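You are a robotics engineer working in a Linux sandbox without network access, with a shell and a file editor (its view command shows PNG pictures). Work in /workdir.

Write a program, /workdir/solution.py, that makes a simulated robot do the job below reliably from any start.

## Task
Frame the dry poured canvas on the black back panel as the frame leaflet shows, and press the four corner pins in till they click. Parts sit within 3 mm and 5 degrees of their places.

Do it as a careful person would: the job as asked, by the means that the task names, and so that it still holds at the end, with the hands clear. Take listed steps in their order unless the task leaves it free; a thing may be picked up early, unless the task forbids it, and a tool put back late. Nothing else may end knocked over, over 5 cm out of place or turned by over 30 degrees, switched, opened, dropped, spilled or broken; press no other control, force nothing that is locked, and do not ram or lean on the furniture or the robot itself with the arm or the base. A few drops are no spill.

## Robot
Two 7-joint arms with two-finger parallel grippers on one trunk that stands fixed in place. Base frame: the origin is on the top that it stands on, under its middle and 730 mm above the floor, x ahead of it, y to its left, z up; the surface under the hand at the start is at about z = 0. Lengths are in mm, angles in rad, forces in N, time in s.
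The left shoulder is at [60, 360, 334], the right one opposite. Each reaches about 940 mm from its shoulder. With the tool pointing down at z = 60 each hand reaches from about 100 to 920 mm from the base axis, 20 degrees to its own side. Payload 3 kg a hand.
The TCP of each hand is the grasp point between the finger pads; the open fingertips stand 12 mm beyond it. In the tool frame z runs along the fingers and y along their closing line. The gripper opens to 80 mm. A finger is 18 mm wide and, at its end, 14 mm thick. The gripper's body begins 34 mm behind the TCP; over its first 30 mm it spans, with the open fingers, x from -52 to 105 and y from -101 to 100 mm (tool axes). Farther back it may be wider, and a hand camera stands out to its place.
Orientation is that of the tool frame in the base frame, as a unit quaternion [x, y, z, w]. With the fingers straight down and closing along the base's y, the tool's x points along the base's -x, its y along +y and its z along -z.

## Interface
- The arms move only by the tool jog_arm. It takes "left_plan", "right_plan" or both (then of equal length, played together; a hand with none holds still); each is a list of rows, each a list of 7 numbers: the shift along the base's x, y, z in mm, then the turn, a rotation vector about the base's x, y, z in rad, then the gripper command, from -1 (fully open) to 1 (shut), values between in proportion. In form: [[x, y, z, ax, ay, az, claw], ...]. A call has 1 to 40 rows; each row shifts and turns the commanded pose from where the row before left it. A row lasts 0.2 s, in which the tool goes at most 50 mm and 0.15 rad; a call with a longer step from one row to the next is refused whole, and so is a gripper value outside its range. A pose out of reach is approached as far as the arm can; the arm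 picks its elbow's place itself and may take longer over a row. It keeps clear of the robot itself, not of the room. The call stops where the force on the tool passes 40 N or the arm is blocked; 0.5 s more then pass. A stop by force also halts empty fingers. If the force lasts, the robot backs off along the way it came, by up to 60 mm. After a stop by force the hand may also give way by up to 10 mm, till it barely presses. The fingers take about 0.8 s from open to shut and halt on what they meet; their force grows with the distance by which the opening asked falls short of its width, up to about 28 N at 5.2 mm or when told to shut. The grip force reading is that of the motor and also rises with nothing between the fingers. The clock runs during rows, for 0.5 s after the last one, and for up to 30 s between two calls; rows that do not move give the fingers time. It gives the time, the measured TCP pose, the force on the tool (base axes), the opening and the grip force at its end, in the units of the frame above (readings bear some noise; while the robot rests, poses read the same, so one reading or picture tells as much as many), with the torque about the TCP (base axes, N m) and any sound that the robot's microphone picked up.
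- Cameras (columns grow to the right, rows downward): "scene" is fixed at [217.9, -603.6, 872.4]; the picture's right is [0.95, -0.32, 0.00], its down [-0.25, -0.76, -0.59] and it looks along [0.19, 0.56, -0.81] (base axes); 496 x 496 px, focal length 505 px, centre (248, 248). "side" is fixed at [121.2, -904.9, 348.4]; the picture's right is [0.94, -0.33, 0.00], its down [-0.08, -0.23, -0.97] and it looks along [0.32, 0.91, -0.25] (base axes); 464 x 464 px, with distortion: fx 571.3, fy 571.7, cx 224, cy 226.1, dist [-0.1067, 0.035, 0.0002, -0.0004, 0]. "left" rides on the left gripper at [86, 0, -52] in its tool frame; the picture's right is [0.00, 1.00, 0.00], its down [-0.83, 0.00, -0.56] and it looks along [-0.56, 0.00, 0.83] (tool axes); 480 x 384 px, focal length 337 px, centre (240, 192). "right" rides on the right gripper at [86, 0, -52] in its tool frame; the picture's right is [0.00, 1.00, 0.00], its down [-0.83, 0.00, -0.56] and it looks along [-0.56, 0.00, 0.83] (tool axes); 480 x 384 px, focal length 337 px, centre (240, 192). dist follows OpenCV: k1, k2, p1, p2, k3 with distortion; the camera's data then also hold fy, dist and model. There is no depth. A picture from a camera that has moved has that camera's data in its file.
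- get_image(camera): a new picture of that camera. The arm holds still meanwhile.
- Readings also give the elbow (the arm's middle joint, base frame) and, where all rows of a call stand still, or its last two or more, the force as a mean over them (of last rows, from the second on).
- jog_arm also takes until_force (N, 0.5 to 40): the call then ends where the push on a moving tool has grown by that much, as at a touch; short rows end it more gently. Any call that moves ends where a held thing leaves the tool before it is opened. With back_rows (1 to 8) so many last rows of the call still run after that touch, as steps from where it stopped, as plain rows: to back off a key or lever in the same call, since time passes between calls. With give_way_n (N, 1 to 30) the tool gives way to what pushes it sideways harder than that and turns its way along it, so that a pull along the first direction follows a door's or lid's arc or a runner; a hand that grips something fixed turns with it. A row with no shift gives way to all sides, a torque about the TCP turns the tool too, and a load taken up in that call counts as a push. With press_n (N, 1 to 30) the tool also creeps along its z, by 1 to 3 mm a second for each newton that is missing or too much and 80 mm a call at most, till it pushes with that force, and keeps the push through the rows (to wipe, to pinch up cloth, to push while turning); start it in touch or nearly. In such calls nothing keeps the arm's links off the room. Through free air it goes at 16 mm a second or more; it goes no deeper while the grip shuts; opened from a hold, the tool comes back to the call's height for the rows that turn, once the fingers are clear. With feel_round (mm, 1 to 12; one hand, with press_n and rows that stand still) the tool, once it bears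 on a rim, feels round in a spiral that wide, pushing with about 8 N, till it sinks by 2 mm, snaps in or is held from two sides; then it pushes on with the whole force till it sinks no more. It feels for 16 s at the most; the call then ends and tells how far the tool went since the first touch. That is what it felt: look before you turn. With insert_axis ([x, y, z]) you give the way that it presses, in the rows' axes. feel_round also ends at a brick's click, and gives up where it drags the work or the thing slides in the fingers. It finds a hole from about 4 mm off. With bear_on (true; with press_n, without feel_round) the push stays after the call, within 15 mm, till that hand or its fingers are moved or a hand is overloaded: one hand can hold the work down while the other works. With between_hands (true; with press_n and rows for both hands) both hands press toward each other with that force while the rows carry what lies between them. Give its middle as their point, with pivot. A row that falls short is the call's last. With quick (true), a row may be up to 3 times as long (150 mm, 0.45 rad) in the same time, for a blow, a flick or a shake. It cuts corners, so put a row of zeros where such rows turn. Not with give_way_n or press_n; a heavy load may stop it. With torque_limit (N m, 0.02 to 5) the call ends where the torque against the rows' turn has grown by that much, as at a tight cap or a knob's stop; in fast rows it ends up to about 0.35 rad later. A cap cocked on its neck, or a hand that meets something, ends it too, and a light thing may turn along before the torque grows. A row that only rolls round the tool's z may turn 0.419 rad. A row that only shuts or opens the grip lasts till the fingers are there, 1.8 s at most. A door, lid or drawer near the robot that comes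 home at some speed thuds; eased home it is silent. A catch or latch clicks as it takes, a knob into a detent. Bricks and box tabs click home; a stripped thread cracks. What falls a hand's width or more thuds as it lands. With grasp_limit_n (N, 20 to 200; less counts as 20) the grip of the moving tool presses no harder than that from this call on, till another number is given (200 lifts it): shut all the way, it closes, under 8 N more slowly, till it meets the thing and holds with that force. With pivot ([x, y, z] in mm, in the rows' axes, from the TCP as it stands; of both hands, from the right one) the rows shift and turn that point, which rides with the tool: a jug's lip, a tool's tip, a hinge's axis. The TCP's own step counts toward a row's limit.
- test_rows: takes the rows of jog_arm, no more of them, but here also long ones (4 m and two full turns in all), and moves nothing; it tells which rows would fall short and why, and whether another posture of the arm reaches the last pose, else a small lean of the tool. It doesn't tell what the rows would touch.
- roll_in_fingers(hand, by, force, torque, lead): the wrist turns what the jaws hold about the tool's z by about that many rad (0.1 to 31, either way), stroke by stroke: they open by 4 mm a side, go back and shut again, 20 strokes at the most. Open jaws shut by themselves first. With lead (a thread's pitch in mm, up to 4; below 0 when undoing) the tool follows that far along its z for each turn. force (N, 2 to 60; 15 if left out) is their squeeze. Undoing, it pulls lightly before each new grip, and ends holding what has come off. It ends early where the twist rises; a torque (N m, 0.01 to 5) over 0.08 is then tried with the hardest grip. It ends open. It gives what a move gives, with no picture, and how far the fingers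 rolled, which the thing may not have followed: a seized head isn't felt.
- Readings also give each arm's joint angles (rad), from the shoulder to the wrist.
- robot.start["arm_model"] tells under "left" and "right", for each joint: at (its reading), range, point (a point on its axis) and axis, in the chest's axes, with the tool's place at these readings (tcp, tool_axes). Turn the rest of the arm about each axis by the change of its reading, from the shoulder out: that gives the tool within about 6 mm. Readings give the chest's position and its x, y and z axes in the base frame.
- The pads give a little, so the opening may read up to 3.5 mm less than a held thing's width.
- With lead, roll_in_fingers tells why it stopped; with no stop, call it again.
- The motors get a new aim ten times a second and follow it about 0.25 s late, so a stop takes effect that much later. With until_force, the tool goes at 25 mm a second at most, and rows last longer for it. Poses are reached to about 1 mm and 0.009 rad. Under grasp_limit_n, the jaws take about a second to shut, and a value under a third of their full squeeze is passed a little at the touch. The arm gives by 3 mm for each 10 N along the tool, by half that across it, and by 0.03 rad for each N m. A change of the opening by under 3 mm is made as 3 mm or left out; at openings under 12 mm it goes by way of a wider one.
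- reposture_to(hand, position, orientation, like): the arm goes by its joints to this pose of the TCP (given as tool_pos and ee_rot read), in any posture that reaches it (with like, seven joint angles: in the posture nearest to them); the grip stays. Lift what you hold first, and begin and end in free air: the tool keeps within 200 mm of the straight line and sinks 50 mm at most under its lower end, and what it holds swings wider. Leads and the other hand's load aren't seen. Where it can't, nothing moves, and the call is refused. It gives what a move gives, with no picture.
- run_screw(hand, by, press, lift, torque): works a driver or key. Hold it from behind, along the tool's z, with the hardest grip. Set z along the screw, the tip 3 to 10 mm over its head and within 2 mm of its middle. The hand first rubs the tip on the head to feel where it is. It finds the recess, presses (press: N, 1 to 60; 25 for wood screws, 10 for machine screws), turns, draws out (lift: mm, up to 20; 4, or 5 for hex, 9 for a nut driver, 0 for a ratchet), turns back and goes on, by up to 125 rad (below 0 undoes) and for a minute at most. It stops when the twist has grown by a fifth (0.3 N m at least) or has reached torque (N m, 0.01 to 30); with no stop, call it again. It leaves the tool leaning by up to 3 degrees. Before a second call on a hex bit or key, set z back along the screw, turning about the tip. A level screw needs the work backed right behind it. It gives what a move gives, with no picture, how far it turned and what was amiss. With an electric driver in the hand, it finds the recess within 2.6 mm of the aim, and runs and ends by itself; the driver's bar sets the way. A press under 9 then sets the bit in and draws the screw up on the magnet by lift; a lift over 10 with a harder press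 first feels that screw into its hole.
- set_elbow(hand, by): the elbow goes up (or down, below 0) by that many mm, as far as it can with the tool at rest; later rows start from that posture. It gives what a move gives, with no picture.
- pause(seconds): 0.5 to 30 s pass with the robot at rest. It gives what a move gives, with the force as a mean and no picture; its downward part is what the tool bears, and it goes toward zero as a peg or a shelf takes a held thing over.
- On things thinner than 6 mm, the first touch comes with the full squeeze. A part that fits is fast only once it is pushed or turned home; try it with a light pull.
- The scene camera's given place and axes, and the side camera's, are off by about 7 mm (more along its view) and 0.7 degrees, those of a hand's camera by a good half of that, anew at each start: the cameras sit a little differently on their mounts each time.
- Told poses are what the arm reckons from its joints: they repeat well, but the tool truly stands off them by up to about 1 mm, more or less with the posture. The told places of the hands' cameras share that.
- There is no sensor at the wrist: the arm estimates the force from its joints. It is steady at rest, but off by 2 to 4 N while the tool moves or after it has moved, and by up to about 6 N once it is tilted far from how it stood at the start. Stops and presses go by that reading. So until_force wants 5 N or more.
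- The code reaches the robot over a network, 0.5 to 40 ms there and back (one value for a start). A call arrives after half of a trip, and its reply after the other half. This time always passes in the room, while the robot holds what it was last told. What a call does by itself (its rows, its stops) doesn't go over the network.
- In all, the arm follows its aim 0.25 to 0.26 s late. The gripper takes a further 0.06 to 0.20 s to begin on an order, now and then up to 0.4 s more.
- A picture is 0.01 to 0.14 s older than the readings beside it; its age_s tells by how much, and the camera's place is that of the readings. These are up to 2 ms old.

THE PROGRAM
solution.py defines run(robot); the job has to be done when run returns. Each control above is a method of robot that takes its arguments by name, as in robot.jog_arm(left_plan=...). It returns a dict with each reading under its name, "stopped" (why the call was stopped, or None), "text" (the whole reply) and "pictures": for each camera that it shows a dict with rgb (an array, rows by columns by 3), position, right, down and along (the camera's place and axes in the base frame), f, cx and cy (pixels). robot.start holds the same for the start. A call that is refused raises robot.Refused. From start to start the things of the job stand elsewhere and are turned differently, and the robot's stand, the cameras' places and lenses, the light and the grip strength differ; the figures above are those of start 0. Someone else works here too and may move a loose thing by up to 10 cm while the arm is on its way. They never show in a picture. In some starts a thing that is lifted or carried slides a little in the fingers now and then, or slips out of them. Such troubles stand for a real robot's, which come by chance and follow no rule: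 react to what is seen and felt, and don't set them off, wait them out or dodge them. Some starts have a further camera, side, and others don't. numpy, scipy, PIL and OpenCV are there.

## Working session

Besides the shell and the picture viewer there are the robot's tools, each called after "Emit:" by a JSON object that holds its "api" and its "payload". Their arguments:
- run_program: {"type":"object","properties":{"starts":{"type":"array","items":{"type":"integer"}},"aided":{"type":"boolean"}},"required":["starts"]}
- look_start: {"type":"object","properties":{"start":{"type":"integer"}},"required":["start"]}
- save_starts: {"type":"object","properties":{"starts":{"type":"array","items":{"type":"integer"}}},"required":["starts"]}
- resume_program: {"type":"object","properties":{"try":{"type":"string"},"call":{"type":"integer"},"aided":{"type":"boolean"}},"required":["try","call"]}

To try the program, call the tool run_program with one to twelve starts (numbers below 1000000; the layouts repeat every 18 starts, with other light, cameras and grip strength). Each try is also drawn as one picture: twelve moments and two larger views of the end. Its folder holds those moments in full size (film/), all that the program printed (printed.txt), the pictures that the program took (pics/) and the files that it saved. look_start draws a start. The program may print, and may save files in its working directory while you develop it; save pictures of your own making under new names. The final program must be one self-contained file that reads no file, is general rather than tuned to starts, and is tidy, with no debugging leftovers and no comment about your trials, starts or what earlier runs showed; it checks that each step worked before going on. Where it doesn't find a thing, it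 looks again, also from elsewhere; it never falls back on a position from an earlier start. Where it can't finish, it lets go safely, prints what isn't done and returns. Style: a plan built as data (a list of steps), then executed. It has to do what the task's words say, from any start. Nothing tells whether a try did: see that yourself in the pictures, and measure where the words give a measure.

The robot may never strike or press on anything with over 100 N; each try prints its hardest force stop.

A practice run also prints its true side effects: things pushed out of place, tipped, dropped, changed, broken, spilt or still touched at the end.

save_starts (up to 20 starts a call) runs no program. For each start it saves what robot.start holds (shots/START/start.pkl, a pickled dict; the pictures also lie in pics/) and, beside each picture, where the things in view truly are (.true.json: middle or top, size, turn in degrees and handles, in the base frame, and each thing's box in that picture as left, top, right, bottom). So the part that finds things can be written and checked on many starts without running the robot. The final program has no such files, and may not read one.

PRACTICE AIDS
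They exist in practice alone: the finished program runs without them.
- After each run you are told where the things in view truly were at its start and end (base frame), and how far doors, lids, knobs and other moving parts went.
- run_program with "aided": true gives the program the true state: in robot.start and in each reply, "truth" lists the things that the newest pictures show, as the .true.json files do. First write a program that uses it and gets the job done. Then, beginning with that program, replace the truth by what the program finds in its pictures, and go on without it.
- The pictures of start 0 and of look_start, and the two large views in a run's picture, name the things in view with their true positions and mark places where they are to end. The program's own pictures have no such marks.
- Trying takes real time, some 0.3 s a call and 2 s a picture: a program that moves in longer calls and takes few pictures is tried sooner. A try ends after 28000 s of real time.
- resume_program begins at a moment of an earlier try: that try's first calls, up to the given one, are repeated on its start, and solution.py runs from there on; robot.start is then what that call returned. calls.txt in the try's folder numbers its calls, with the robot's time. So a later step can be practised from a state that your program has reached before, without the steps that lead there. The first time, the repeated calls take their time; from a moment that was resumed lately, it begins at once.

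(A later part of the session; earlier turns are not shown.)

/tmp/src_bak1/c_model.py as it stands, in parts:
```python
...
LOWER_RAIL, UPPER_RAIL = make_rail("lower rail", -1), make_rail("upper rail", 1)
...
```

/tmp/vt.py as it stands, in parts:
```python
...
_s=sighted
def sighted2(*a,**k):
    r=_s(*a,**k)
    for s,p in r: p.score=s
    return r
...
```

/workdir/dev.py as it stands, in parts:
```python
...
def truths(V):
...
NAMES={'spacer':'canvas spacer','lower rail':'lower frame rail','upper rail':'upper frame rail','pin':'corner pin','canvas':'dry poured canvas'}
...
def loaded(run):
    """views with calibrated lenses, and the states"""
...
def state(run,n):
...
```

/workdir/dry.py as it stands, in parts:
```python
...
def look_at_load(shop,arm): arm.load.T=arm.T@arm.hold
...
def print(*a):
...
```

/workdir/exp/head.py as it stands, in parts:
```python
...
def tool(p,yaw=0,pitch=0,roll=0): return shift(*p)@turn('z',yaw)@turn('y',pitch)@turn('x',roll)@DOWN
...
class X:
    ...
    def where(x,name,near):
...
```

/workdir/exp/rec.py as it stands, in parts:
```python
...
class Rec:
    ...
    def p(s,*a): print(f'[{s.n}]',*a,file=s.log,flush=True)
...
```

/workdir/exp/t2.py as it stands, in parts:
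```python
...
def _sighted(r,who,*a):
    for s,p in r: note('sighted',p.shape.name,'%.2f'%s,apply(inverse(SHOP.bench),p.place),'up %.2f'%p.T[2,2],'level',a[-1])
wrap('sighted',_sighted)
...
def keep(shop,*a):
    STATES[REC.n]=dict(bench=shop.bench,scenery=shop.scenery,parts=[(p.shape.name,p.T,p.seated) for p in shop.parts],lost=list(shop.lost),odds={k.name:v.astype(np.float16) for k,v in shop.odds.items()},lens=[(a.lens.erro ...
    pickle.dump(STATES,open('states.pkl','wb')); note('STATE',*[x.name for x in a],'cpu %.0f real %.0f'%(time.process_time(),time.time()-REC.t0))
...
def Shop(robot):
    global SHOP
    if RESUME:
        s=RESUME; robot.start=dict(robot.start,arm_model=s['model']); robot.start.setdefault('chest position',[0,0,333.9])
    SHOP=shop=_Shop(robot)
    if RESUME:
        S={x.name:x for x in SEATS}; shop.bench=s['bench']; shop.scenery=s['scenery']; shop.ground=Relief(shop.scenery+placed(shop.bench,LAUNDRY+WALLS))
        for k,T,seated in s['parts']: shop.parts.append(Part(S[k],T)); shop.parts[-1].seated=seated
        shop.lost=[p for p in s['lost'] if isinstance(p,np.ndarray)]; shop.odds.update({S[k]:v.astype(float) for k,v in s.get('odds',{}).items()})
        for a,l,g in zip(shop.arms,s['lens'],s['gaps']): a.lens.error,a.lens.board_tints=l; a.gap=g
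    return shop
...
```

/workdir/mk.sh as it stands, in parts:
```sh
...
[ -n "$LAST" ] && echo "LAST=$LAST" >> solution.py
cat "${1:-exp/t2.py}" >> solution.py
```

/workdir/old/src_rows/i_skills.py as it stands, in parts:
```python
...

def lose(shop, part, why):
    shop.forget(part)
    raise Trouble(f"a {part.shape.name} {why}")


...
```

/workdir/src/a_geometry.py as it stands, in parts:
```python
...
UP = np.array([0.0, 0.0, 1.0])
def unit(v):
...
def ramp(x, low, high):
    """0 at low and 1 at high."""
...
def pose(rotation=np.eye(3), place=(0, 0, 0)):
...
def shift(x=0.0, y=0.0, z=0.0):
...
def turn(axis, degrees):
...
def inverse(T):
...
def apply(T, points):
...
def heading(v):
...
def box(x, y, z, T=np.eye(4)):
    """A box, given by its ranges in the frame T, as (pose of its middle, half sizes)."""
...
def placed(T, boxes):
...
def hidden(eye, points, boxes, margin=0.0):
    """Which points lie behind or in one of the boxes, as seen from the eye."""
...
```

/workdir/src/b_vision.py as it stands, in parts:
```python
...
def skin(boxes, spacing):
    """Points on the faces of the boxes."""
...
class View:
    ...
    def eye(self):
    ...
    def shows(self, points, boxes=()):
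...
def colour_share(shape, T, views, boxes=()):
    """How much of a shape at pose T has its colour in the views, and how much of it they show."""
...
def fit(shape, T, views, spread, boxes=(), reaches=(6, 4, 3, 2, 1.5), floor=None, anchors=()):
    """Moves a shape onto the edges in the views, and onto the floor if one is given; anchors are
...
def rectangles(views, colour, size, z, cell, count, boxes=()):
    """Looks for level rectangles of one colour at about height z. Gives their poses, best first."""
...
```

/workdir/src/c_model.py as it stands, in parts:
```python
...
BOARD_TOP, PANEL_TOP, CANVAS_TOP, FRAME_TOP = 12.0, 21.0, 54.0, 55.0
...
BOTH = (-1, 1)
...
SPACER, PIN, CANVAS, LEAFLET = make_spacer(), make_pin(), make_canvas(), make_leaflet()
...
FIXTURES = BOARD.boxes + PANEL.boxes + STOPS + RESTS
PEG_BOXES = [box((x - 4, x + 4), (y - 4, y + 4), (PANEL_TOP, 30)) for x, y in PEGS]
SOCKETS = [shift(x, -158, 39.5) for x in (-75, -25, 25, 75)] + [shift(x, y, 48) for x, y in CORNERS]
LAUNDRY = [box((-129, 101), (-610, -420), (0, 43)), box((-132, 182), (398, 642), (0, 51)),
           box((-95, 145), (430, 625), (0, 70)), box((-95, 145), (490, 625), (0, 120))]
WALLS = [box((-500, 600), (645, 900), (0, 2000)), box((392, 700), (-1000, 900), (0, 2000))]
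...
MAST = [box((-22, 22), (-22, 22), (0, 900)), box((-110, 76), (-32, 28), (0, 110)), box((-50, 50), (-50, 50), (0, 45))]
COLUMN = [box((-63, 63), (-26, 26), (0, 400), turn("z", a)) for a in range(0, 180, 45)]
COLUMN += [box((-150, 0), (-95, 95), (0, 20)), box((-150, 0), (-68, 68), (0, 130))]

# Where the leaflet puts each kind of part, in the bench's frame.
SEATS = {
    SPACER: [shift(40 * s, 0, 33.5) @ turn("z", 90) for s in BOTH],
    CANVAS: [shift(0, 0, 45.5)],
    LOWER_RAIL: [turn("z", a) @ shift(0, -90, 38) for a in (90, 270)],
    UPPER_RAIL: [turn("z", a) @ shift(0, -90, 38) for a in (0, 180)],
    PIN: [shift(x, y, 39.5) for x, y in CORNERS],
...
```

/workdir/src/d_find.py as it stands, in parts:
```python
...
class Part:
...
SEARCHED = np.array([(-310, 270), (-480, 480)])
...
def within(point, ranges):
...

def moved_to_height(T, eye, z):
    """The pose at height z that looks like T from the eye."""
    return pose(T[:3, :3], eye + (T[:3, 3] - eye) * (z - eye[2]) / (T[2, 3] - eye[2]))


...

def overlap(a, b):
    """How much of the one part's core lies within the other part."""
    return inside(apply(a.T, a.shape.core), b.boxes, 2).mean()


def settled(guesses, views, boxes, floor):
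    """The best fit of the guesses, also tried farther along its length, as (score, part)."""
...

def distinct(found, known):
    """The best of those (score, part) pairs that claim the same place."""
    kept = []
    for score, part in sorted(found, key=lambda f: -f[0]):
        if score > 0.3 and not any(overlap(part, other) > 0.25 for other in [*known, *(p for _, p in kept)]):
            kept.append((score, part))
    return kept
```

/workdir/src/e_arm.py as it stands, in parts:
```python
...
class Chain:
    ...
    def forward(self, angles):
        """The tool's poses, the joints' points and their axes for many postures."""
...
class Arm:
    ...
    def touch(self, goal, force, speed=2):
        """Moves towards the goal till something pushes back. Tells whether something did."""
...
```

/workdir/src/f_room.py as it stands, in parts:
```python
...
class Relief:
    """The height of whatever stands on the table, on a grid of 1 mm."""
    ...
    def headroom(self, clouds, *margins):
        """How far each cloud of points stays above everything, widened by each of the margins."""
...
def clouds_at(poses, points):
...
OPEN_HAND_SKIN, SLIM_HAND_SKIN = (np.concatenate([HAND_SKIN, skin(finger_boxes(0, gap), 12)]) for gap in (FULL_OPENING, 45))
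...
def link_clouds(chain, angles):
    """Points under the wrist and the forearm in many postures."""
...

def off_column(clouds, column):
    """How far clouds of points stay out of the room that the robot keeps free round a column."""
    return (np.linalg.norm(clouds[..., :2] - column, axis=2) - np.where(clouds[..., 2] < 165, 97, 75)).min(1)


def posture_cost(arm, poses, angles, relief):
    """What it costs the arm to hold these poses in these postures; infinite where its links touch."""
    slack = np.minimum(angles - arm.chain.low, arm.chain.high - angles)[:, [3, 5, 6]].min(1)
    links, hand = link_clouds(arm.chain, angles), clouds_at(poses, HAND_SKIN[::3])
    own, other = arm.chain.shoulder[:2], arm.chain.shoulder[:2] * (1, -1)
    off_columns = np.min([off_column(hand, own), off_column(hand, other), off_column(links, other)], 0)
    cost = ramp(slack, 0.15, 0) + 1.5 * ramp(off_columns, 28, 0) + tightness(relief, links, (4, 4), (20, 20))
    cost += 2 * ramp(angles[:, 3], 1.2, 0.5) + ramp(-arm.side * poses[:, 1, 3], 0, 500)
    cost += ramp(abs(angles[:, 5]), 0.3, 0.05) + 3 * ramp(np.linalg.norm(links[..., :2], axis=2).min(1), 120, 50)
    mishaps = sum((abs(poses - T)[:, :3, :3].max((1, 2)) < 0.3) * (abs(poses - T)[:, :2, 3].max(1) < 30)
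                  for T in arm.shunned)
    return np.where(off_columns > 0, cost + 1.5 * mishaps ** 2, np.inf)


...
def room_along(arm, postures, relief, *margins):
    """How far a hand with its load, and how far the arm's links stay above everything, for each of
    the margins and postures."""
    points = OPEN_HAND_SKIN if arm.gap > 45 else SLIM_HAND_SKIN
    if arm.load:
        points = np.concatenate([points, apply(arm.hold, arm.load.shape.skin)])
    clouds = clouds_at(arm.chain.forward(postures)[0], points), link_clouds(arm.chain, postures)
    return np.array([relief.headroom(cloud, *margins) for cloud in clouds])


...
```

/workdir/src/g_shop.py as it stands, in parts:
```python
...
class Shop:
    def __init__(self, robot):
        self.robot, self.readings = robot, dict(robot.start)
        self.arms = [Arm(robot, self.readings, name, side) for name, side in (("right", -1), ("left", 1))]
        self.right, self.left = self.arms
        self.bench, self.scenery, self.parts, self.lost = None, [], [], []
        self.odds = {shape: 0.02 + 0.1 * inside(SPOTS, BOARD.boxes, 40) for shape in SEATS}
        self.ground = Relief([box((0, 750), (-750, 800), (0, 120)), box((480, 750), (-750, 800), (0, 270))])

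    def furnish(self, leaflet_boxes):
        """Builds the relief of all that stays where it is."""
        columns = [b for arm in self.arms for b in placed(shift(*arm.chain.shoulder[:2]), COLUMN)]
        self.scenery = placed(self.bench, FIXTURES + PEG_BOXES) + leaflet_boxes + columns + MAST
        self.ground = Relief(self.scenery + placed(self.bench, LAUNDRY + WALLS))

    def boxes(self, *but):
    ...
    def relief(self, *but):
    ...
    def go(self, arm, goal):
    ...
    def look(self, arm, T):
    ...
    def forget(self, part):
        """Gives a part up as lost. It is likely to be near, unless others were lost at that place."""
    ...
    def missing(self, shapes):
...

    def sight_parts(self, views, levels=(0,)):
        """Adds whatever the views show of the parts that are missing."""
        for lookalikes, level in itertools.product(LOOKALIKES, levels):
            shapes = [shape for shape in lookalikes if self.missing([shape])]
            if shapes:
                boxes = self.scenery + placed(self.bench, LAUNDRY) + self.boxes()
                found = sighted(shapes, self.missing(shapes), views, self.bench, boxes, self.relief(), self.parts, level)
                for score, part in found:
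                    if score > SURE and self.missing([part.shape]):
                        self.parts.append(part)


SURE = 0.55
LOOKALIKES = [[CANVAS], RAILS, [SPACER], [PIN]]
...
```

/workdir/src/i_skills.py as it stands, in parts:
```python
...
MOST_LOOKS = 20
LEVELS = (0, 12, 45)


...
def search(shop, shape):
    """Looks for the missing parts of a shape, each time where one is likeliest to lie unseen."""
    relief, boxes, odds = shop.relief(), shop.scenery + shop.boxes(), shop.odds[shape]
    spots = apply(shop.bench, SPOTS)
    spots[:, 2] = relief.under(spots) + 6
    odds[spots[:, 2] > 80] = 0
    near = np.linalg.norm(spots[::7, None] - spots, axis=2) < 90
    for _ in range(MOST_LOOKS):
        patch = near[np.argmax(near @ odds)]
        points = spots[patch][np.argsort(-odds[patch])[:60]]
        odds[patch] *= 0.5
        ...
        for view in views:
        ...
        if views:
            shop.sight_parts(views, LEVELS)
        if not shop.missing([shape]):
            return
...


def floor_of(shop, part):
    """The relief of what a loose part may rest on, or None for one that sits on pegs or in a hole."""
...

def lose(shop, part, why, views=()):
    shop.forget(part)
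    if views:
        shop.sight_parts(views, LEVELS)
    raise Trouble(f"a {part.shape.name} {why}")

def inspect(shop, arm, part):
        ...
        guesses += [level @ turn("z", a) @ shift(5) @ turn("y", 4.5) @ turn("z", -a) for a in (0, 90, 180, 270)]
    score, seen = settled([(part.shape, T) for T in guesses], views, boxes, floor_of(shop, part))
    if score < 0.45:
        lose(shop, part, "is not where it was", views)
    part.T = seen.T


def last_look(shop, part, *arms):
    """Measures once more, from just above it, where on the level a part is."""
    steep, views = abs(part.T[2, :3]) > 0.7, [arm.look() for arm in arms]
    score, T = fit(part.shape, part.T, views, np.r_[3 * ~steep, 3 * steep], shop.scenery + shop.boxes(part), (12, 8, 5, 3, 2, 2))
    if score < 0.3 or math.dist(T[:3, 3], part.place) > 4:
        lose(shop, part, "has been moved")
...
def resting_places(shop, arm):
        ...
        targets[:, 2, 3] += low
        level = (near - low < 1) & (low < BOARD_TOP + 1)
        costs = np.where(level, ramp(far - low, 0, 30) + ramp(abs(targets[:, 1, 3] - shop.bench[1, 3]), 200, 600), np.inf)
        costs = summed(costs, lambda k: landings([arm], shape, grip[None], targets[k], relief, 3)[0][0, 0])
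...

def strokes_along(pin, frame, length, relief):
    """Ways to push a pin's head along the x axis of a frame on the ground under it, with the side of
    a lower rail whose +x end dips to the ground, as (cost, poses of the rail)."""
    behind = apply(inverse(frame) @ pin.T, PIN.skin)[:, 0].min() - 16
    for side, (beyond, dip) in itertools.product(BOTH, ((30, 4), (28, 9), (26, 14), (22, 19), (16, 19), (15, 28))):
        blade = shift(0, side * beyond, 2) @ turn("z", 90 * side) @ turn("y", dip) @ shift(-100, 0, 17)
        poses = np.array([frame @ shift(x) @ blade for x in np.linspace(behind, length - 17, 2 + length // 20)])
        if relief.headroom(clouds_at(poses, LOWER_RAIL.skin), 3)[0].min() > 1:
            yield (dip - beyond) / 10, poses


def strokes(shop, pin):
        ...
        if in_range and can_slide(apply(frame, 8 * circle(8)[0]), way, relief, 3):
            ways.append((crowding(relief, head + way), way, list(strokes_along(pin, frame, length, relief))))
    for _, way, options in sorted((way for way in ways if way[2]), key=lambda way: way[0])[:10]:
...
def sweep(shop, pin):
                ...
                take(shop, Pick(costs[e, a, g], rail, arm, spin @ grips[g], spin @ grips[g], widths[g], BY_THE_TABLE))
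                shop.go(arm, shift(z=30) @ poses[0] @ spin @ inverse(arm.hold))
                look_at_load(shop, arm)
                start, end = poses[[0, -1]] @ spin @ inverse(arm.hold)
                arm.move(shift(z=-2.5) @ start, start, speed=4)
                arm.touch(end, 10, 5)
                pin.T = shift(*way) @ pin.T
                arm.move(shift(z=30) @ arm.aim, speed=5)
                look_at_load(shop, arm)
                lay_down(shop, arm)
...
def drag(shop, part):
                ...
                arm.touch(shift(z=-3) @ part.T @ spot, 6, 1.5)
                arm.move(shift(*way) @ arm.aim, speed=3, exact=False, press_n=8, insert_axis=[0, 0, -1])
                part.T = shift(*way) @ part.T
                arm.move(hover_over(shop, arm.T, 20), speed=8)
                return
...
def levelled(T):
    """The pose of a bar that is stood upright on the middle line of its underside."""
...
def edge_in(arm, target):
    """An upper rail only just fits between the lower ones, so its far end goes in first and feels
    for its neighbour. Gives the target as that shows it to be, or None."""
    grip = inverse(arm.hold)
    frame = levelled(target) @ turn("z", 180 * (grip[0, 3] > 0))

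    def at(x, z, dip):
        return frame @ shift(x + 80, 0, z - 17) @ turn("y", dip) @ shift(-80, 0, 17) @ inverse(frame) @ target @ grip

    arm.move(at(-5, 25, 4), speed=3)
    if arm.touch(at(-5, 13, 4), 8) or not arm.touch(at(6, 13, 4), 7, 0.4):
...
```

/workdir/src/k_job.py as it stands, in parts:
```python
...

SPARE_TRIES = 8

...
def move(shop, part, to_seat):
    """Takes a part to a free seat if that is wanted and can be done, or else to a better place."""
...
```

```bash
cd /workdir && python3 - <<'E'
import re
s=open('src/d_find.py').read()
a=s.index('def moved_to_height'); b=s.index('def overlap')
s=s[:a]+'''def at_height(points, eye, z):
    """The points at heights z that look from the eye like these."""
    return eye + (points - eye) * ((z - eye[2]) / (points[..., 2] - eye[2]))[..., None]


TILTS = np.array([turn("y", pitch) @ turn("x", lean) for lean in (0, 13, -13) for pitch in range(-42, 43, 3)])


def lying(shape, stance, top, eye, floor):
    """The poses in which a shape in a stance may rest on the floor, if it looks from the eye like
    the rectangle at top."""
    points = apply(stance, shape.skin[::2])
    length, rise = np.ptp(points[:, 0]), points[:, 2].max() * (shape is not PIN)
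    clouds, rests = clouds_at(TILTS, points - apply(stance, shape.core).mean(0)), {}
    for z, aside in itertools.product(range(5, 86, 10), (0, -5, 5)):
        frame = shift(*at_height(apply(top, (0, aside, 0)), eye, z + rise)[:2]) @ pose(top[:3, :3])
        (room,) = floor.headroom(apply(frame, clouds), -3)
        if abs(room.max() + z) < 9:
            tilt = TILTS[room.argmax()]
            rests.setdefault((round(room.max() / 6), *np.rint(tilt[2, :2] * 7)), (-room.max(), tilt))
    ends = np.outer(BOTH, (length / 2, 0, 0))
    for z, tilt in rests.values():
        a, b = at_height(apply(top, ends), eye, z + rise + apply(tilt, ends)[:, 2])
        yield shift(*(a + b) / 2 - rise * UP) @ turn("z", heading(b - a)) @ tilt @ stance


def guesses_for(shapes, top, eye, floor):
    """The ways in which things of like-coloured shapes may lie, as (shape, pose)."""
    stances = [(shape, np.eye(4)) for shape in shapes]
    if shapes[0] is PIN:
        stances = [(PIN, turn("z", yaw) @ turn("y", 90)) for yaw in (0, 180)]
    elif shapes[0] is not CANVAS:
        stances += [(shapes[0], turn("x", roll)) for roll in (90, -90)]
    for shape, stance in stances:
        uneven = shape is LOWER_RAIL or stance[1, 2] != 0 and shape is not PIN
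        for T in lying(shape, stance, top, eye, floor):
            yield from ((shape, T @ shift(x)) for x in ((-18, 0, 18) if uneven else (0,)))


'''+s[b:]
a=s.index('def sighted'); b=s.index('def distinct')
s=s[:a]+'''def likenesses(shape, count, views, blinds):
    """Yields rectangles that look like a shape from above, each with a view that shows it."""
    size, z, cell = ((46, 6), 15, 1) if shape is PIN else (shape.size[:2], 58 if shape is CANVAS else 7 + shape.size[2], 2)
    if shape is not PIN:
        for top in rectangles(views, shape.colour, size, z, cell, 2 * count + 3, blinds):
            yield top, min(views, key=lambda view: np.linalg.norm(view.eye - top[:3, 3]))
    ranked = [[(top, view) for top in rectangles([view], shape.colour, size, z, cell, count + 3, blinds)] for view in views]
    yield from filter(None, itertools.chain(*itertools.zip_longest(*ranked)))


def sighted(shapes, count, views, bench, backdrop, floor, known):
    """Up to count things in the views that look like these like-coloured shapes and are not among
    the known parts or in the backdrop, as (score, part) pairs, best first."""
    shape, found = shapes[0], []
    boxes = backdrop + placed(bench, FIXTURES) + [b for part in known for b in part.boxes]
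    blinds = backdrop + [b for part in known if part.shape.colour is shape.colour for b in part.boxes]
    if shape is PIN:
        standing = [fit(PIN, bench @ socket, views, (1, 1, 1, 1, 1, 0), boxes) for socket in SOCKETS]
        found = distinct([(score, Part(PIN, T)) for score, T in standing], known)
    for top, view in likenesses(shape, count, views, blinds):
        sure = [part for score, part in found if score > 0.68]
        if len(sure) >= count:
            break
        spine = apply(top, np.outer(np.linspace(-0.4, 0.4, 7), (shape.size[shape.long_axis], 0, 0)))
        if (within(apply(inverse(bench), top[:3, 3])[:2], SEARCHED)
                and hidden(view.eye, spine, blinds + [b for part in sure for b in part.boxes], 3).mean() < 0.5):
            near = sorted(views, key=lambda v: np.linalg.norm(v.eye - top[:3, 3]))
            near = [v for v in near if v.shows(spine).sum() > 2][:3]
            guesses = list(guesses_for(shapes, top, view.eye, floor))
            if near and guesses:
                found = distinct([*found, settled(guesses, near, boxes, floor)], known)
    return found[:count]


'''+s[b:]
open('src/d_find.py','w').write(s)

s=open('src/g_shop.py').read()
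a=s.index('    def sight_parts'); b=s.index('SURE = ')
s=s[:a]+'''    def sight_parts(self, views):
        """Adds whatever the views show of the parts that are missing."""
        for lookalikes in LOOKALIKES:
            shapes = [shape for shape in lookalikes if self.missing([shape])]
            if shapes:
                for score, part in sighted(shapes, self.missing(shapes), views, self.bench, self.backdrop, self.relief(), self.parts):
                    if score > SURE and self.missing([part.shape]):
                        self.parts.append(part)


'''+s[b:]
s=s.replace('''        self.scenery = placed(self.bench, FIXTURES + PEG_BOXES) + leaflet_boxes + columns + MAST
        self.ground = Relief(self.scenery + placed(self.bench, LAUNDRY + WALLS))
''','''        self.backdrop = leaflet_boxes + columns + MAST + placed(self.bench, LAUNDRY)
        self.scenery = self.backdrop + placed(self.bench, FIXTURES + PEG_BOXES)
        self.ground = Relief(self.scenery + placed(self.bench, WALLS))
''')
s=s.replace("self.bench, self.scenery, self.parts, self.lost = None, [], [], []","self.bench, self.backdrop, self.scenery, self.parts, self.lost = None, [], [], [], []")
open('src/g_shop.py','w').write(s)
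s=open('src/i_skills.py').read()
s=s.replace("LEVELS = (0, 12, 45)\n","").replace("sight_parts(views, LEVELS)","sight_parts(views)")
open('src/i_skills.py','w').write(s)
s=open('dev.py').read()
s=s.replace("shop.scenery=s['scenery']; shop.ground=Relief(shop.scenery+placed(shop.bench,LAUNDRY+WALLS))","shop.furnish(s['backdrop'][:2] if 'backdrop' in s else s['scenery'][len(FIXTURES+PEG_BOXES):][:2])")
open('dev.py','w').write(s)
s=open('exp/t2.py').read()
s=s.replace("shop.scenery=s['scenery']; shop.ground=Relief(shop.scenery+placed(shop.bench,LAUNDRY+WALLS))","shop.furnish(s['backdrop'][:2] if 'backdrop' in s else s['scenery'][len(FIXTURES+PEG_BOXES):][:2])")
s=s.replace("scenery=shop.scenery,","backdrop=shop.backdrop,").replace(",'level',a[-1])",")")
open('exp/t2.py','w').write(s)
E
grep -n "moved_to_height\|LEVELS" src/*.py
R1="017_start186 032_start187 034_start191 033_start193 034_start195 033_start196 032_start180"; R2="032_start188 033_start189 033_start197 033_start182 034_start181 034_start184 034_start185 034_start192"; (OMP_NUM_THREADS=1 python3 /tmp/vt.py $R1 > /tmp/o1.txt 2>&1 &  OMP_NUM_THREADS=1 python3 /tmp/vt.py $R2 > /tmp/o2.txt 2>&1; wait); cat /tmp/o1.txt /tmp/o2.txt
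```

```text
017_start186 L6 11 85s c0.77/1 u0.92/1 u0.89/1 l0.87/1 l0.84/1 s0.76/2 s0.60/2 p0.83/0 p0.83/2 p0.75/1 p0.73/1
032_start187 L7 11 26s c0.84/1 u0.97/1 u0.92/1 l0.89/1 l0.88/0 s0.87/1 s0.76/1 p0.80/1 p0.77/2 p0.76/3 p0.72/2
034_start191 L11 11 27s c0.84/1 u0.92/1 u0.91/1 l0.87/1 l0.85/1 s0.86/1 s0.85/0 p0.92/1 p0.77/1 p0.76/1 p0.71/1
033_start193 L13 11 32s c0.81/1 u0.95/1 u0.93/1 l0.87/1 l0.85/1 s0.90/1 s0.86/1 p0.90/0 p0.87/1 p0.79/1 p0.72/2
034_start195 L15 11 28s c0.81/1 u0.96/1 u0.93/0 l0.89/1 l0.87/1 s0.89/1 s0.85/1 p0.92/1 p0.91/2 p0.89/1 p0.83/1
033_start196 L16 11 28s c0.84/2 u0.96/1 u0.94/1 l0.90/1 l0.89/1 s0.88/2 s0.80/2 p0.80/1 p0.78/2 p0.75/2 p0.71/5
032_start180 L0 11 47s c0.82/1 u0.95/1 l0.92/1 l0.85/1 u0.83/0 s0.89/1 s0.82/1 p0.84/1 p0.84/1 p0.83/1 p0.75/2
032_start188 L8 11 29s c0.86/1 u0.91/1 u0.91/1 l0.88/1 l0.85/1 s0.88/1 s0.86/2 p0.89/1 p0.89/1 p0.87/1 p0.74/1
033_start189 L9 11 27s c0.80/1 u0.94/1 u0.93/1 l0.91/1 l0.87/1 s0.80/2 s0.77/2 p0.80/1 p0.79/2 p0.76/2 p0.71/2
033_start197 L17 11 25s c0.84/2 u0.94/2 l0.90/2 l0.88/1 u0.88/2 s0.87/2 s0.85/2 p0.93/2 p0.91/2 p0.90/1 p0.90/2
033_start182 L2 11 29s c0.84/1 u0.95/1 u0.93/1 l0.92/1 l0.91/1 s0.92/1 s0.85/1 p0.80/1 p0.78/1 p0.76/1 p0.73/2
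034_start181 L1 11 27s c0.81/0 u0.95/1 u0.92/1 l0.92/1 l0.89/1 s0.91/1 s0.88/1 p0.93/1 p0.90/1 p0.87/1 p0.73/2
034_start184 L4 11 31s c0.83/1 u0.93/1 l0.90/1 u0.89/1 l0.88/1 s0.91/2 s0.85/1 p0.94/1 p0.90/1 p0.84/2 p0.81/1
034_start185 L5 11 28s c0.84/1 u0.91/1 l0.90/1 l0.90/1 u0.85/1 s0.86/1 s0.84/2 p0.87/2 p0.86/2 p0.83/1 p0.82/1
034_start192 L12 11 36s c0.70/1 l0.92/0 u0.92/1 u0.91/1 l0.88/1 s0.88/0 s0.88/1 p0.91/0 p0.90/0 p0.87/1 p0.87/1
```

```bash
cd /workdir && cat > /tmp/vd.py <<'E'
import sys; sys.path.insert(0,'/workdir')
from dev import *
def case(run,name,a,b,every=1):
    V,S=loaded('runs/'+run); shop=state('runs/'+run,a)
    shape={s.name:s for s in SEATS}[name]
    ns=[n for n in V if a<n<=b and 'two_views' in V[n].tag]
    tr=[t for n in ns for t in V[n].truth if t['name']==NAMES[name]]
    shop.parts=[p for p in shop.parts if p.shape is not shape or any(math.dist(p.place,t['centre'])<5 for t in tr) or p.seated]
    print(run,name,'missing',shop.missing([shape]))
    for m,n in list(zip(ns[::2],ns[1::2]))[::every]:
        views=[V[m],V[n]]; t0=time.process_time()
        ts=[t for t in truths(views) if t['name']==NAMES[name] and all(math.dist(p.place,t['centre'])>5 for p in shop.parts)]
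        vis=[int(v.shows(np.array([t['centre']],float))[0]) for t in ts for v in views]
        r=sighted([shape],1,views,shop.bench,shop.backdrop,shop.relief(),shop.parts)
        boxes=shop.scenery+shop.boxes()
        print(' ',n,'in view',vis,'%.0fs'%(time.process_time()-t0),*['%.2f err %.0f at %s shown %.2f'%(s,min([math.dist(p.place,t['centre']) for t in ts],default=999),apply(inverse(shop.bench),p.place),colour_share(shape,p.T,views,boxes)[1]) for s,p in r],flush=True)
a=sys.argv; case(a[1],a[2],*map(int,a[3:]))
E
(OMP_NUM_THREADS=1 python3 /tmp/vd.py 034_start184 spacer 225 370 > /tmp/o1.txt 2>&1 &  OMP_NUM_THREADS=1 python3 /tmp/vd.py 034_start184 spacer 371 520 > /tmp/o2.txt 2>&1; wait); cat /tmp/o1.txt /tmp/o2.txt
```

```text
034_start184 spacer missing 1
  236 in view [0, 0] 12s 0.42 err 600 at [ -71.9 -368.3   26.8] shown 0.98
  248 in view [1, 1] 5s 0.81 err 1 at [-133.   229.2   48. ] shown 1.00
  256 in view [0, 1] 11s 0.70 err 16 at [-138.4  240.6   56.7] shown 0.30
  268 in view [1, 1] 3s 0.80 err 1 at [-132.6  228.5   47.7] shown 1.00
  282 in view [1, 1] 3s 0.80 err 1 at [-133.   229.4   47.9] shown 1.00
  290 in view [1, 0] 13s 0.38 err 127 at [-197.   334.3   19.4] shown 1.00
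  302 in view [0, 0] 12s 0.57 err 503 at [-129.5 -274.4   37.8] shown 1.00
  313 in view [0, 0] 18s
  326 in view [0, 0] 15s
  334 in view [0, 0] 18s 0.37 err 465 at [ 188.8 -107.1   31.2] shown 1.00
  342 in view [0, 1] 18s 0.43 err 394 at [156.7 -39.1  27.3] shown 1.00
  353 in view [0, 1] 11s 0.34 err 25 at [-137.1  252.3   41.5] shown 0.60
  363 in view [1, 0] 13s 0.67 err 13 at [-142.3  225.2   54.1] shown 0.55
034_start184 spacer missing 1
  381 in view [0, 0] 10s
  389 in view [0, 0] 10s 0.32 err 505 at [ 195.3 -156.6   41.7] shown 1.00
  397 in view [0, 0] 16s 0.35 err 453 at [-217.8 -215.1   19.7] shown 1.00
  408 in view [0, 0] 8s 0.37 err 313 at [173.7 164.9  19.4] shown 1.00
  421 in view [0, 0] 13s 0.32 err 636 at [ -28.9 -397.7   15.8] shown 0.58
  434 in view [0, 0] 19s 0.44 err 633 at [ -17.7 -393.1   12.6] shown 1.00
  445 in view [0, 0] 16s 0.59 err 552 at [ 138.7 -251.4   72. ] shown 0.03
  453 in view [0, 0] 9s 0.35 err 641 at [  -9.2 -398.9    9.3] shown 1.00
  463 in view [0, 0] 14s 0.55 err 645 at [  -6.5 -402.9   18. ] shown 0.71
  471 in view [0, 0] 11s 0.34 err 627 at [ -63.3 -393.4   15.9] shown 1.00
  481 in view [0, 0] 20s 0.38 err 639 at [ -19.7 -399.3   10.3] shown 0.94
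  489 in view [0, 0] 6s 0.32 err 643 at [ -15.9 -404.3   41.4] shown 0.71
  500 in view [0, 0] 11s 0.60 err 450 at [ 158.9 -113.2   19.7] shown 0.82
  511 in view [0, 1] 15s 0.36 err 495 at [ 192.3 -144.1   24.8] shown 1.00
```

```bash
cd /workdir && python3 - <<'E'
def sub(f,*pairs):
    s=open(f).read()
    for a,b in zip(pairs[::2],pairs[1::2]):
        assert s.count(a)==1,(f,a,s.count(a))
        s=s.replace(a,b)
    open(f,'w').write(s)
sub('src/c_model.py','''COLUMN += [box((-150, 0), (-95, 95), (0, 20)), box((-150, 0), (-68, 68), (0, 130))]
''','''COLUMN += [box((-150, 0), (-95, 95), (0, 20)), box((-150, 0), (-68, 68), (0, 130))]
# Round a column's foot, a ball of this radius and height has to stay free.
BALL_RADIUS, BALL_HEIGHT = 98.0, 80.0
''')
sub('src/f_room.py','''def off_column(clouds, column):
    """How far clouds of points stay out of the room that the robot keeps free round a column."""
    return (np.linalg.norm(clouds[..., :2] - column, axis=2) - np.where(clouds[..., 2] < 165, 97, 75)).min(1)
''','''def off_columns(clouds, arm, sides=BOTH):
    """How far clouds of points stay out of the room that has to be free round an arm's own column
    (side 1) and the other one (side -1), and over the table under it."""
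    away = np.min([np.linalg.norm(clouds[..., :2] - arm.chain.shoulder[:2] * (1, s), axis=2) for s in sides], 0)
    return (away - np.where(clouds[..., 2] < 2 * BALL_HEIGHT + 5, BALL_RADIUS - 1, 75)).min(1)
''','''    own, other = arm.chain.shoulder[:2], arm.chain.shoulder[:2] * (1, -1)
    off_columns = np.min([off_column(hand, own), off_column(hand, other), off_column(links, other)], 0)
    cost = ramp(slack, 0.15, 0) + 1.5 * ramp(off_columns, 28, 0) +''','''    away = np.minimum(off_columns(hand, arm), off_columns(links, arm, [-1]))
    cost = ramp(slack, 0.15, 0) + 1.5 * ramp(away, 28, 0) +''','np.where(off_columns > 0,','np.where(away > 0,',
'''    points = OPEN_HAND_SKIN if arm.gap > 45 else SLIM_HAND_SKIN
    if arm.load:
        points = np.concatenate([points, apply(arm.hold, arm.load.shape.skin)])
    clouds = clouds_at(arm.chain.forward(postures)[0], points), link_clouds(arm.chain, postures)
    return np.array([relief.headroom(cloud, *margins) for cloud in clouds])
''','''    tools = arm.chain.forward(postures)[0]
    hand = np.array(relief.headroom(clouds_at(tools, OPEN_HAND_SKIN if arm.gap > 45 else SLIM_HAND_SKIN), *margins))
    if arm.load:
        load = clouds_at(tools @ arm.hold, arm.load.shape.skin)
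        hand = np.minimum(np.minimum(hand, relief.headroom(load, *margins)), off_columns(load, arm) - 3)
    return np.array([hand, relief.headroom(link_clouds(arm.chain, postures), *margins)])
''')
sub('src/g_shop.py','SURE = 0.55','SURE = 0.62')
sub('src/i_skills.py',
# inspect
'''    score, seen = settled([(part.shape, T) for T in guesses], views, boxes, floor_of(shop, part))
    if score < 0.45:
        lose(shop, part, "is not where it was", views)
    part.T = seen.T
''','''    found = [settled([(part.shape, T) for T in guesses], views, boxes, floor_of(shop, part))]
    if found[0][0] < SURE and views:
        others = [other for other in shop.parts if other is not part]
        anew = sighted([part.shape], 1, views, shop.bench, shop.backdrop, shop.relief(part), others)
        found += [(score, seen) for score, seen in anew if score > SURE]
    score, seen = max(found, key=lambda pair: pair[0])
    if score < 0.45:
        lose(shop, part, "is not where it was")
    part.T = seen.T
''',
'''def lose(shop, part, why, views=()):
    shop.forget(part)
    if views:
        shop.sight_parts(views)
''','''def lose(shop, part, why):
    shop.forget(part)
''',
# last_look
'''    """Measures once more, from just above it, where on the level a part is."""
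    steep, views = abs(part.T[2, :3]) > 0.7, [arm.look() for arm in arms]
    score, T = fit(part.shape, part.T, views, np.r_[3 * ~steep, 3 * steep], shop.scenery + shop.boxes(part), (12, 8, 5, 3, 2, 2))
''','''    """Measures once more, from just above it, where on the level a part is, if it can be seen."""
    steep, views, boxes = abs(part.T[2, :3]) > 0.7, [arm.look() for arm in arms], shop.scenery + shop.boxes(part)
    if colour_share(part.shape, part.T, views, boxes)[1] < 0.25:
        return
    score, T = fit(part.shape, part.T, views, np.r_[3 * ~steep, 3 * steep], boxes, (12, 8, 5, 3, 2, 2))
''',
'''        level = (near - low < 1) & (low < BOARD_TOP + 1)
''','''        level = (near - low < 1) & (low < BOARD_TOP + 1) & (off_columns(clouds, arm) > 25)
''',
# strokes
'''def strokes_along(pin, frame, length, relief):
    """Ways to push a pin's head along the x axis of a frame on the ground under it, with the side of
    a lower rail whose +x end dips to the ground, as (cost, poses of the rail)."""
    behind = apply(inverse(frame) @ pin.T, PIN.skin)[:, 0].min() - 16
    for side, (beyond, dip) in itertools.product(BOTH, ((30, 4), (28, 9), (26, 14), (22, 19), (16, 19), (15, 28))):
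        blade = shift(0, side * beyond, 2) @ turn("z", 90 * side) @ turn("y", dip) @ shift(-100, 0, 17)
        poses = np.array([frame @ shift(x) @ blade for x in np.linspace(behind, length - 17, 2 + length // 20)])
        if relief.headroom(clouds_at(poses, LOWER_RAIL.skin), 3)[0].min() > 1:
            yield (dip - beyond) / 10, poses
''','''BLADES = [(60, 4), (30, 4), (45, 9), (28, 9), (34, 14), (26, 14), (22, 19), (16, 19), (15, 28)]
DRAWN_BACK = shift(-40)


def strokes_along(shop, pin, frame, length, relief):
    """Ways to push a pin's head along the x axis of a frame on the ground under it, with the side of
    a lower rail whose +x end reaches so far beyond it and dips to the ground, as (cost, poses of
    the rail). The head rolls round the tip, and may so get past the rail's end or under the rail."""
    behind = apply(inverse(frame) @ pin.T, PIN.skin)[:, 0].min() - 16
    balls = np.array([[*arm.chain.shoulder[:2], BALL_HEIGHT] for arm in shop.arms])
    for side, (beyond, dip) in itertools.product(BOTH, BLADES):
        blade = shift(0, side * beyond, 2) @ turn("z", 90 * side) @ turn("y", dip) @ shift(-100, 0, 17)
        poses = np.array([frame @ shift(x) @ blade for x in np.linspace(behind, length - 17, 2 + length // 20)])
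        clouds = clouds_at(poses, LOWER_RAIL.skin)
        if (relief.headroom(clouds, 3)[0].min() > 1
                and np.linalg.norm(clouds[:, :, None] - balls, axis=3).min() > BALL_RADIUS + 4):
            later = beyond + 45 * side * frame[:3, 1] @ pin.T[:3, 2]
            yield dip / 15 + 3 * ramp(min(beyond, later), 25, -15) + 3 * ramp(later * math.radians(dip), 9, 20), poses
''','list(strokes_along(pin, frame, length, relief))','list(strokes_along(shop, pin, frame, length, relief))',
'''                shop.go(arm, shift(z=30) @ poses[0] @ spin @ inverse(arm.hold))
                look_at_load(shop, arm)
                start, end = poses[[0, -1]] @ spin @ inverse(arm.hold)
                arm.move(shift(z=-2.5) @ start, start, speed=4)
                arm.touch(end, 10, 5)
                pin.T = shift(*way) @ pin.T
                arm.move(shift(z=30) @ arm.aim, speed=5)
''','''                shop.go(arm, shift(z=10) @ poses[0] @ DRAWN_BACK @ spin @ inverse(arm.hold))
                look_at_load(shop, arm)
                grip = spin @ inverse(arm.hold)
                if not arm.move(*np.array([poses[0] @ DRAWN_BACK, poses[0], poses[-1]]) @ grip, speed=5, until_force=12):
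                    pin.T = shift(*way) @ pin.T
                arm.move(shift(z=10) @ arm.aim @ inverse(grip) @ DRAWN_BACK @ grip, speed=5)
''',
# drag
'''                arm.move(shift(*way) @ arm.aim, speed=3, exact=False, press_n=8, insert_axis=[0, 0, -1])
                part.T = shift(*way) @ part.T
''','''                arm.move(shift(z=-2) @ arm.aim, speed=1)
                arm.touch(shift(*way) @ arm.aim, 15, 3)
                part.T = shift(*(arm.T - part.T @ spot)[:2, 3]) @ part.T
''',
# edge_in
'''    frame = levelled(target) @ turn("z", 180 * (grip[0, 3] > 0))

    def at(x, z, dip):
        return frame @ shift(x + 80, 0, z - 17) @ turn("y", dip) @ shift(-80, 0, 17) @ inverse(frame) @ target @ grip
''','''    frame = levelled(target) @ turn("z", 180 * (grip[0, 3] > 0))
    outside = shift(*4 * unit(target[:2, 2])) @ target @ grip

    def at(x, z, dip):
        return frame @ shift(x + 80, 0, z - 17) @ turn("y", dip) @ shift(-80, 0, 17) @ inverse(frame) @ outside
''','''    """An upper rail only just fits between the lower ones, so its far end goes in first and feels
    for its neighbour. Gives the target as that shows it to be, or None."""''','''    """An upper rail only just fits between the lower ones, so its far end goes in first, a little
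    outside the frame, and feels for its neighbour. Gives the target as that shows it to be, or None."""''')
sub('src/k_job.py','SPARE_TRIES = 8','SPARE_TRIES = 16')
E
grep -n "off_column\b" src/*.py dry.py; cat /tmp/s1.py; cat dry.py | head -70
```

```text
__name__='x'
exec(open('/workdir/dry.py').read())
for L in map(int,sys.argv[1:]):
    SHOP=shop=world(L); shop.robot=R=DryRobot(shop); CUR=None; LOG.clear()
    for a in shop.arms: a.robot=R
    for sh in (SPACER,CANVAS):
        for p,S in zip([p for p in shop.parts if p.shape is sh],SEATS[sh]): p.T=shop.bench@S; p.seated=True
    pin=min((p for p in shop.parts if p.shape is PIN),key=lambda p:math.dist(p.place[:2],(60,-360)))
    t=time.time(); st=strokes(shop,pin); _p('L',L,'head',apply(pin.T,HEAD),'tip',apply(pin.T,TIP),len(st),'strokes %.1f s'%(time.time()-t))
    for c,P,_ in st[:4]: _p('  %.1f'%c,apply(P[0],(100,0,-17)),apply(P[-1],(100,0,-17)),'heading %.0f dip %.0f'%(heading(P[0][:3,0]),math.degrees(math.asin(-P[0][2,0]))))
    _p(sweep(shop,pin),pin.place,'%.1f s'%(time.time()-t),LOG, 'cost after',pick_cost(shop.arms,pin,shop.free_seats(PIN),shop.relief(pin),14))
# kinematic dry run with perfect perception:  python3 dry.py L...
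import time,sys
exec(open('/workdir/dev.py').read())
class DryRobot:
    class Refused(Exception): pass
    def __init__(s,shop): s.shop=shop; s.n=0
    def put(s,arm,q,T=None):
        T=arm.chain.forward(q[None])[0][0] if T is None else T; n=arm.name
        return {n+'_joint angles':q,n+'_tool_pos':T[:3,3],n+'_ee_rot':Rotation.from_matrix(T[:3,:3]).as_quat(),'stopped':None}
    def jog_arm(s,**k):
        s.n+=1; r={}
        for arm in s.shop.arms:
            rows=k.get(arm.name+'_plan')
            if rows:
                T=arm.T
                for row in rows: T=stepped(T,np.array(row[:6]))
                q,ok=arm.chain.solve(T[None],arm.reading('joint angles'))
                if not ok[0]: LOG.append('rows beyond limits %s %s q%s'%(arm.name,T[:3,3].round(),q[0].round(1)))
                r.update(s.put(arm,q[0],T)); r[arm.name+'_gripper_width']=max(arm.gap,(20 if s.shop.other(arm).load else WIDTH[0]) if arm.gap==0 else 0)
        return r
    def reposture_to(s,hand,position,like,orientation):
        s.n+=1; arm=s.shop.left if hand=='left' else s.shop.right
        return s.put(arm,np.array(like),pose(Rotation.from_quat(orientation).as_matrix(),position))
    def test_rows(s,**k): s.n+=1; return {'text':'ok'}
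WIDTH=[0]; LOG=[]
Arm.look=lambda s:None
def inspect(shop,arm,part): close_views(shop,arm,part.shape,part.T,shop.scenery+shop.boxes(part))
def last_look(*a): pass
def look_at_load(shop,arm): arm.load.T=arm.T@arm.hold
def edge_in(arm,t): return t
def feel_in(arm,goal,offsets,rim,depth,force): arm.move(shift(z=depth)@goal); return True
_take=take
def take(shop,pick):
    WIDTH[0]=widths_across(pick.part.shape,pick.square[None])[0]; LOG.append('PICK %s %s %s'%(pick.part.shape.name,apply(inverse(shop.bench),pick.part.place).round(),desc(pick))); _take(shop,pick)
_press=press_pin
def press_pin(shop,pin):
    try: _press(shop,pin)
    except Trouble as t:
        if 'its hole' not in str(t): raise
        shop.parts.append(pin)
    pin.seated=True; pin.T=nearest_seat(shop,pin)
def lay_canvas(shop,canvas):
    T=shift(*canvas.place)@turn('z',(heading(canvas.T[:3,0])+45)%90-45)
    for arm in shop.arms: arm.gap=80
    shop.park(shop.right)
    for arm in shop.arms[::-1]: shop.travel(arm,shift(z=45)@T@tool_pose((0,90*arm.side,5.5),-90*arm.side))
    canvas.T=shop.free_seats(CANVAS)[0]
    drive({arm:[shift(z=60)@canvas.T@tool_pose((0,98*arm.side,5.5),-90*arm.side)] for arm in shop.arms},30)
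    for arm in shop.arms: shop.park(arm)
_route=route; STAT=[]
def route(arm,goal,relief,refused):
    t=time.time(); c=_route(arm,goal,relief,refused); qs=[arm.reading('joint angles')]+[q for _,q in c]
    rooms=[room_along(arm,postures_between(a,b),relief,2).min() for a,b in zip(qs,qs[1:])]
    via=max([q[3]*(q[1]<-0.4) for q in qs[1:-1]],default=0); STAT.append((len(c),time.time()-t))
    if min(rooms)<5 or via>2.75: LOG.append('  route %s %s -> %s rooms %s via q3 %.2f'%(arm.name,arm.aim[:3,3].round(),[T[:3,3].round().tolist() for T,_ in c],np.round(rooms),via))
    return c
_p=print
def print(*a):
    LOG.append('SAYS '+keep('s')+a[0]+' goals %s'%[x.goal[:3,3].round().tolist() for x in SHOP.arms])
    if sum(l.startswith('SAYS') for l in LOG)>3: raise KeyboardInterrupt
def snap(shop): return dict(parts=[(p.shape.name,p.T.copy(),p.seated) for p in shop.parts],readings={k:v for k,v in shop.readings.items() if k.startswith(('left_','right_'))},arms=[(a.aim,a.gap,a.goal,list(a.shunned),a.hold,shop.parts.index(a.load) if a.load else None) for a in shop.arms])
def restore(L,k):
    global SHOP,CUR
    s=pickle.load(open(f'/tmp/dry{L}.pkl','rb'))[k]; SHOP=shop=world(L); N={x.name:x for x in SEATS}; shop.parts=[]; CUR=None
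    for n,T,seated in s['parts']: shop.parts.append(Part(N[n],T)); shop.parts[-1].seated=seated
    shop.readings.update(s['readings']); shop.robot=R=DryRobot(shop)
    for a,v in zip(shop.arms,s['arms']): a.aim,a.gap,a.goal,a.shunned,a.hold,i=v; a.load=None if i is None else shop.parts[i]; a.robot=R
    return shop
SNAPS=[]
def keep(tag):
```

```bash
cd /workdir && (OMP_NUM_THREADS=1 python3 /tmp/s1.py 1 5 > /tmp/o1.txt 2>&1 &  OMP_NUM_THREADS=1 python3 /tmp/s1.py 11 15 > /tmp/o2.txt 2>&1; wait); cat /tmp/o1.txt /tmp/o2.txt | cut -c1-330
```

```text
L 1 head [ 162.  -415.6    7.8] tip [ 200.8 -436.7    2.6] 2 strokes 3.5 s
  16.0 [ 141.7 -444.3    2. ] [ 166.9 -301.7    2. ] heading 170 dip 28
  16.8 [ 141.7 -444.3    2. ] [ 177.3 -242.6    2. ] heading 170 dip 28
False [ 179.5 -425.1    5.4] 8.3 s [] cost after 14
L 5 head [ 193.3 -333.3    8.5] tip [ 175.4 -373.6    2.4] 7 strokes 9.0 s
  11.1 [ 159.3 -390.2    2. ] [ 159.3 -280.3    2. ] heading 180 dip 14
  11.7 [ 187.8 -388.5    2. ] [ 148.5 -165.6    2. ] heading -170 dip 28
  12.2 [ 187.8 -388.5    2. ] [ 138.1 -106.5    2. ] heading -170 dip 28
  12.3 [ 171.3 -390.2    2. ] [ 171.3 -280.3    2. ] heading 180 dip 19
True [ 185.3 -281.4    5.8] 30.8 s ['PICK lower rail [ 38. 278.  29.] R1.6(o-40/p40 k0 d4.0)'] cost after 9.01694762010623
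L 11 head [ 145.2 -261.3    7.8] tip [ 133.1 -218.8    2.2] 3 strokes 3.2 s
  12.9 [ 123.2 -283.3    2. ] [ 123.2 -208.3    2. ] heading 180 dip 19
  13.1 [ 134.1 -284.7    2. ] [ 121.2 -211.7    2. ] heading -170 dip 28
  14.0 [ 130.2 -283.3    2. ] [ 130.2 -208.3    2. ] heading 180 dip 28
True [ 139.7 -172.2    5.3] 15.6 s ['PICK lower rail [ -1. 281.  29.] L0.7(o57/p-30 k0 d4.0)'] cost after 10.042683923794417
L 15 head [ 165.1 -340.1    7.9] tip [ 179.2 -298.2    3. ] 1 strokes 7.4 s
  12.0 [ 149.1 -362.4    2. ] [ 149.1 -287.1    2. ] heading 180 dip 19
True [ 171.5 -251.3    5.7] 22.5 s ['PICK lower rail [  1. 280.  28.] L1.0(o56/p-25 k0 d4.0)'] cost after 9.33102110235492
```

```bash
cd /workdir && cat > /tmp/a.py <<'E'
import sys; sys.path.insert(0,'/workdir')
from dev import *
P0=skin(LOWER_RAIL.boxes,2); cl=[]
for run,ns in ((195,(242,306,396,512)),(181,(255,259))):
    V,S=loaded(run)
    for n in ns:
        v=V[n]; t=min((t for t in v.truth if 'lower' in t['name']),key=lambda t:math.dist(t['centre'],v.tool[:3,3]))
        Ts=[shift(*t['centre'])@turn('z',t['yaw'])@turn('y',s*t['tilt']) for s in BOTH]
        T=min(Ts,key=lambda T:min(apply(T,[(100,0,0),(-100,0,0)]),key=lambda p:p[0])[2])
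        if n==255: T=shift(276.7-273.6,-396+455,59.9-89.9)@T
        cl.append((run,n,apply(T,P0)))
for c in ((60,-360,50),(60,-360,65),(60,-360,80),(60,-360,95),(40,-360,65),(20,-360,65),(75,-360,65)):
    print(c,[round(np.linalg.norm(P-c,axis=1).min()) for _,_,P in cl])
for run,n,P in cl:
    k=np.linalg.norm(P-(60,-360,70),axis=1).argmin(); print(run,n,P[k]-(60,-360,0))
E
python3 /tmp/a.py; python3 /tmp/top.py 1 >/dev/null 2>&1
```

```text
(60, -360, 50) [101, 99, 100, 101, 85, 83]
(60, -360, 65) [100, 98, 99, 100, 92, 88]
(60, -360, 80) [101, 97, 100, 101, 101, 95]
(60, -360, 95) [104, 99, 104, 104, 111, 103]
(40, -360, 65) [118, 118, 118, 118, 109, 106]
(20, -360, 65) [137, 137, 136, 137, 126, 124]
(75, -360, 65) [87, 83, 86, 87, 80, 75]
195 242 [88.3 46.7 65.8]
195 306 [96.4 14.4 75. ]
195 396 [88.5 45.1 65.8]
195 512 [88.5 46.1 65.8]
181 255 [ 73.6 -26.   16.6]
181 259 [ 76.9 -26.   31.4]
```

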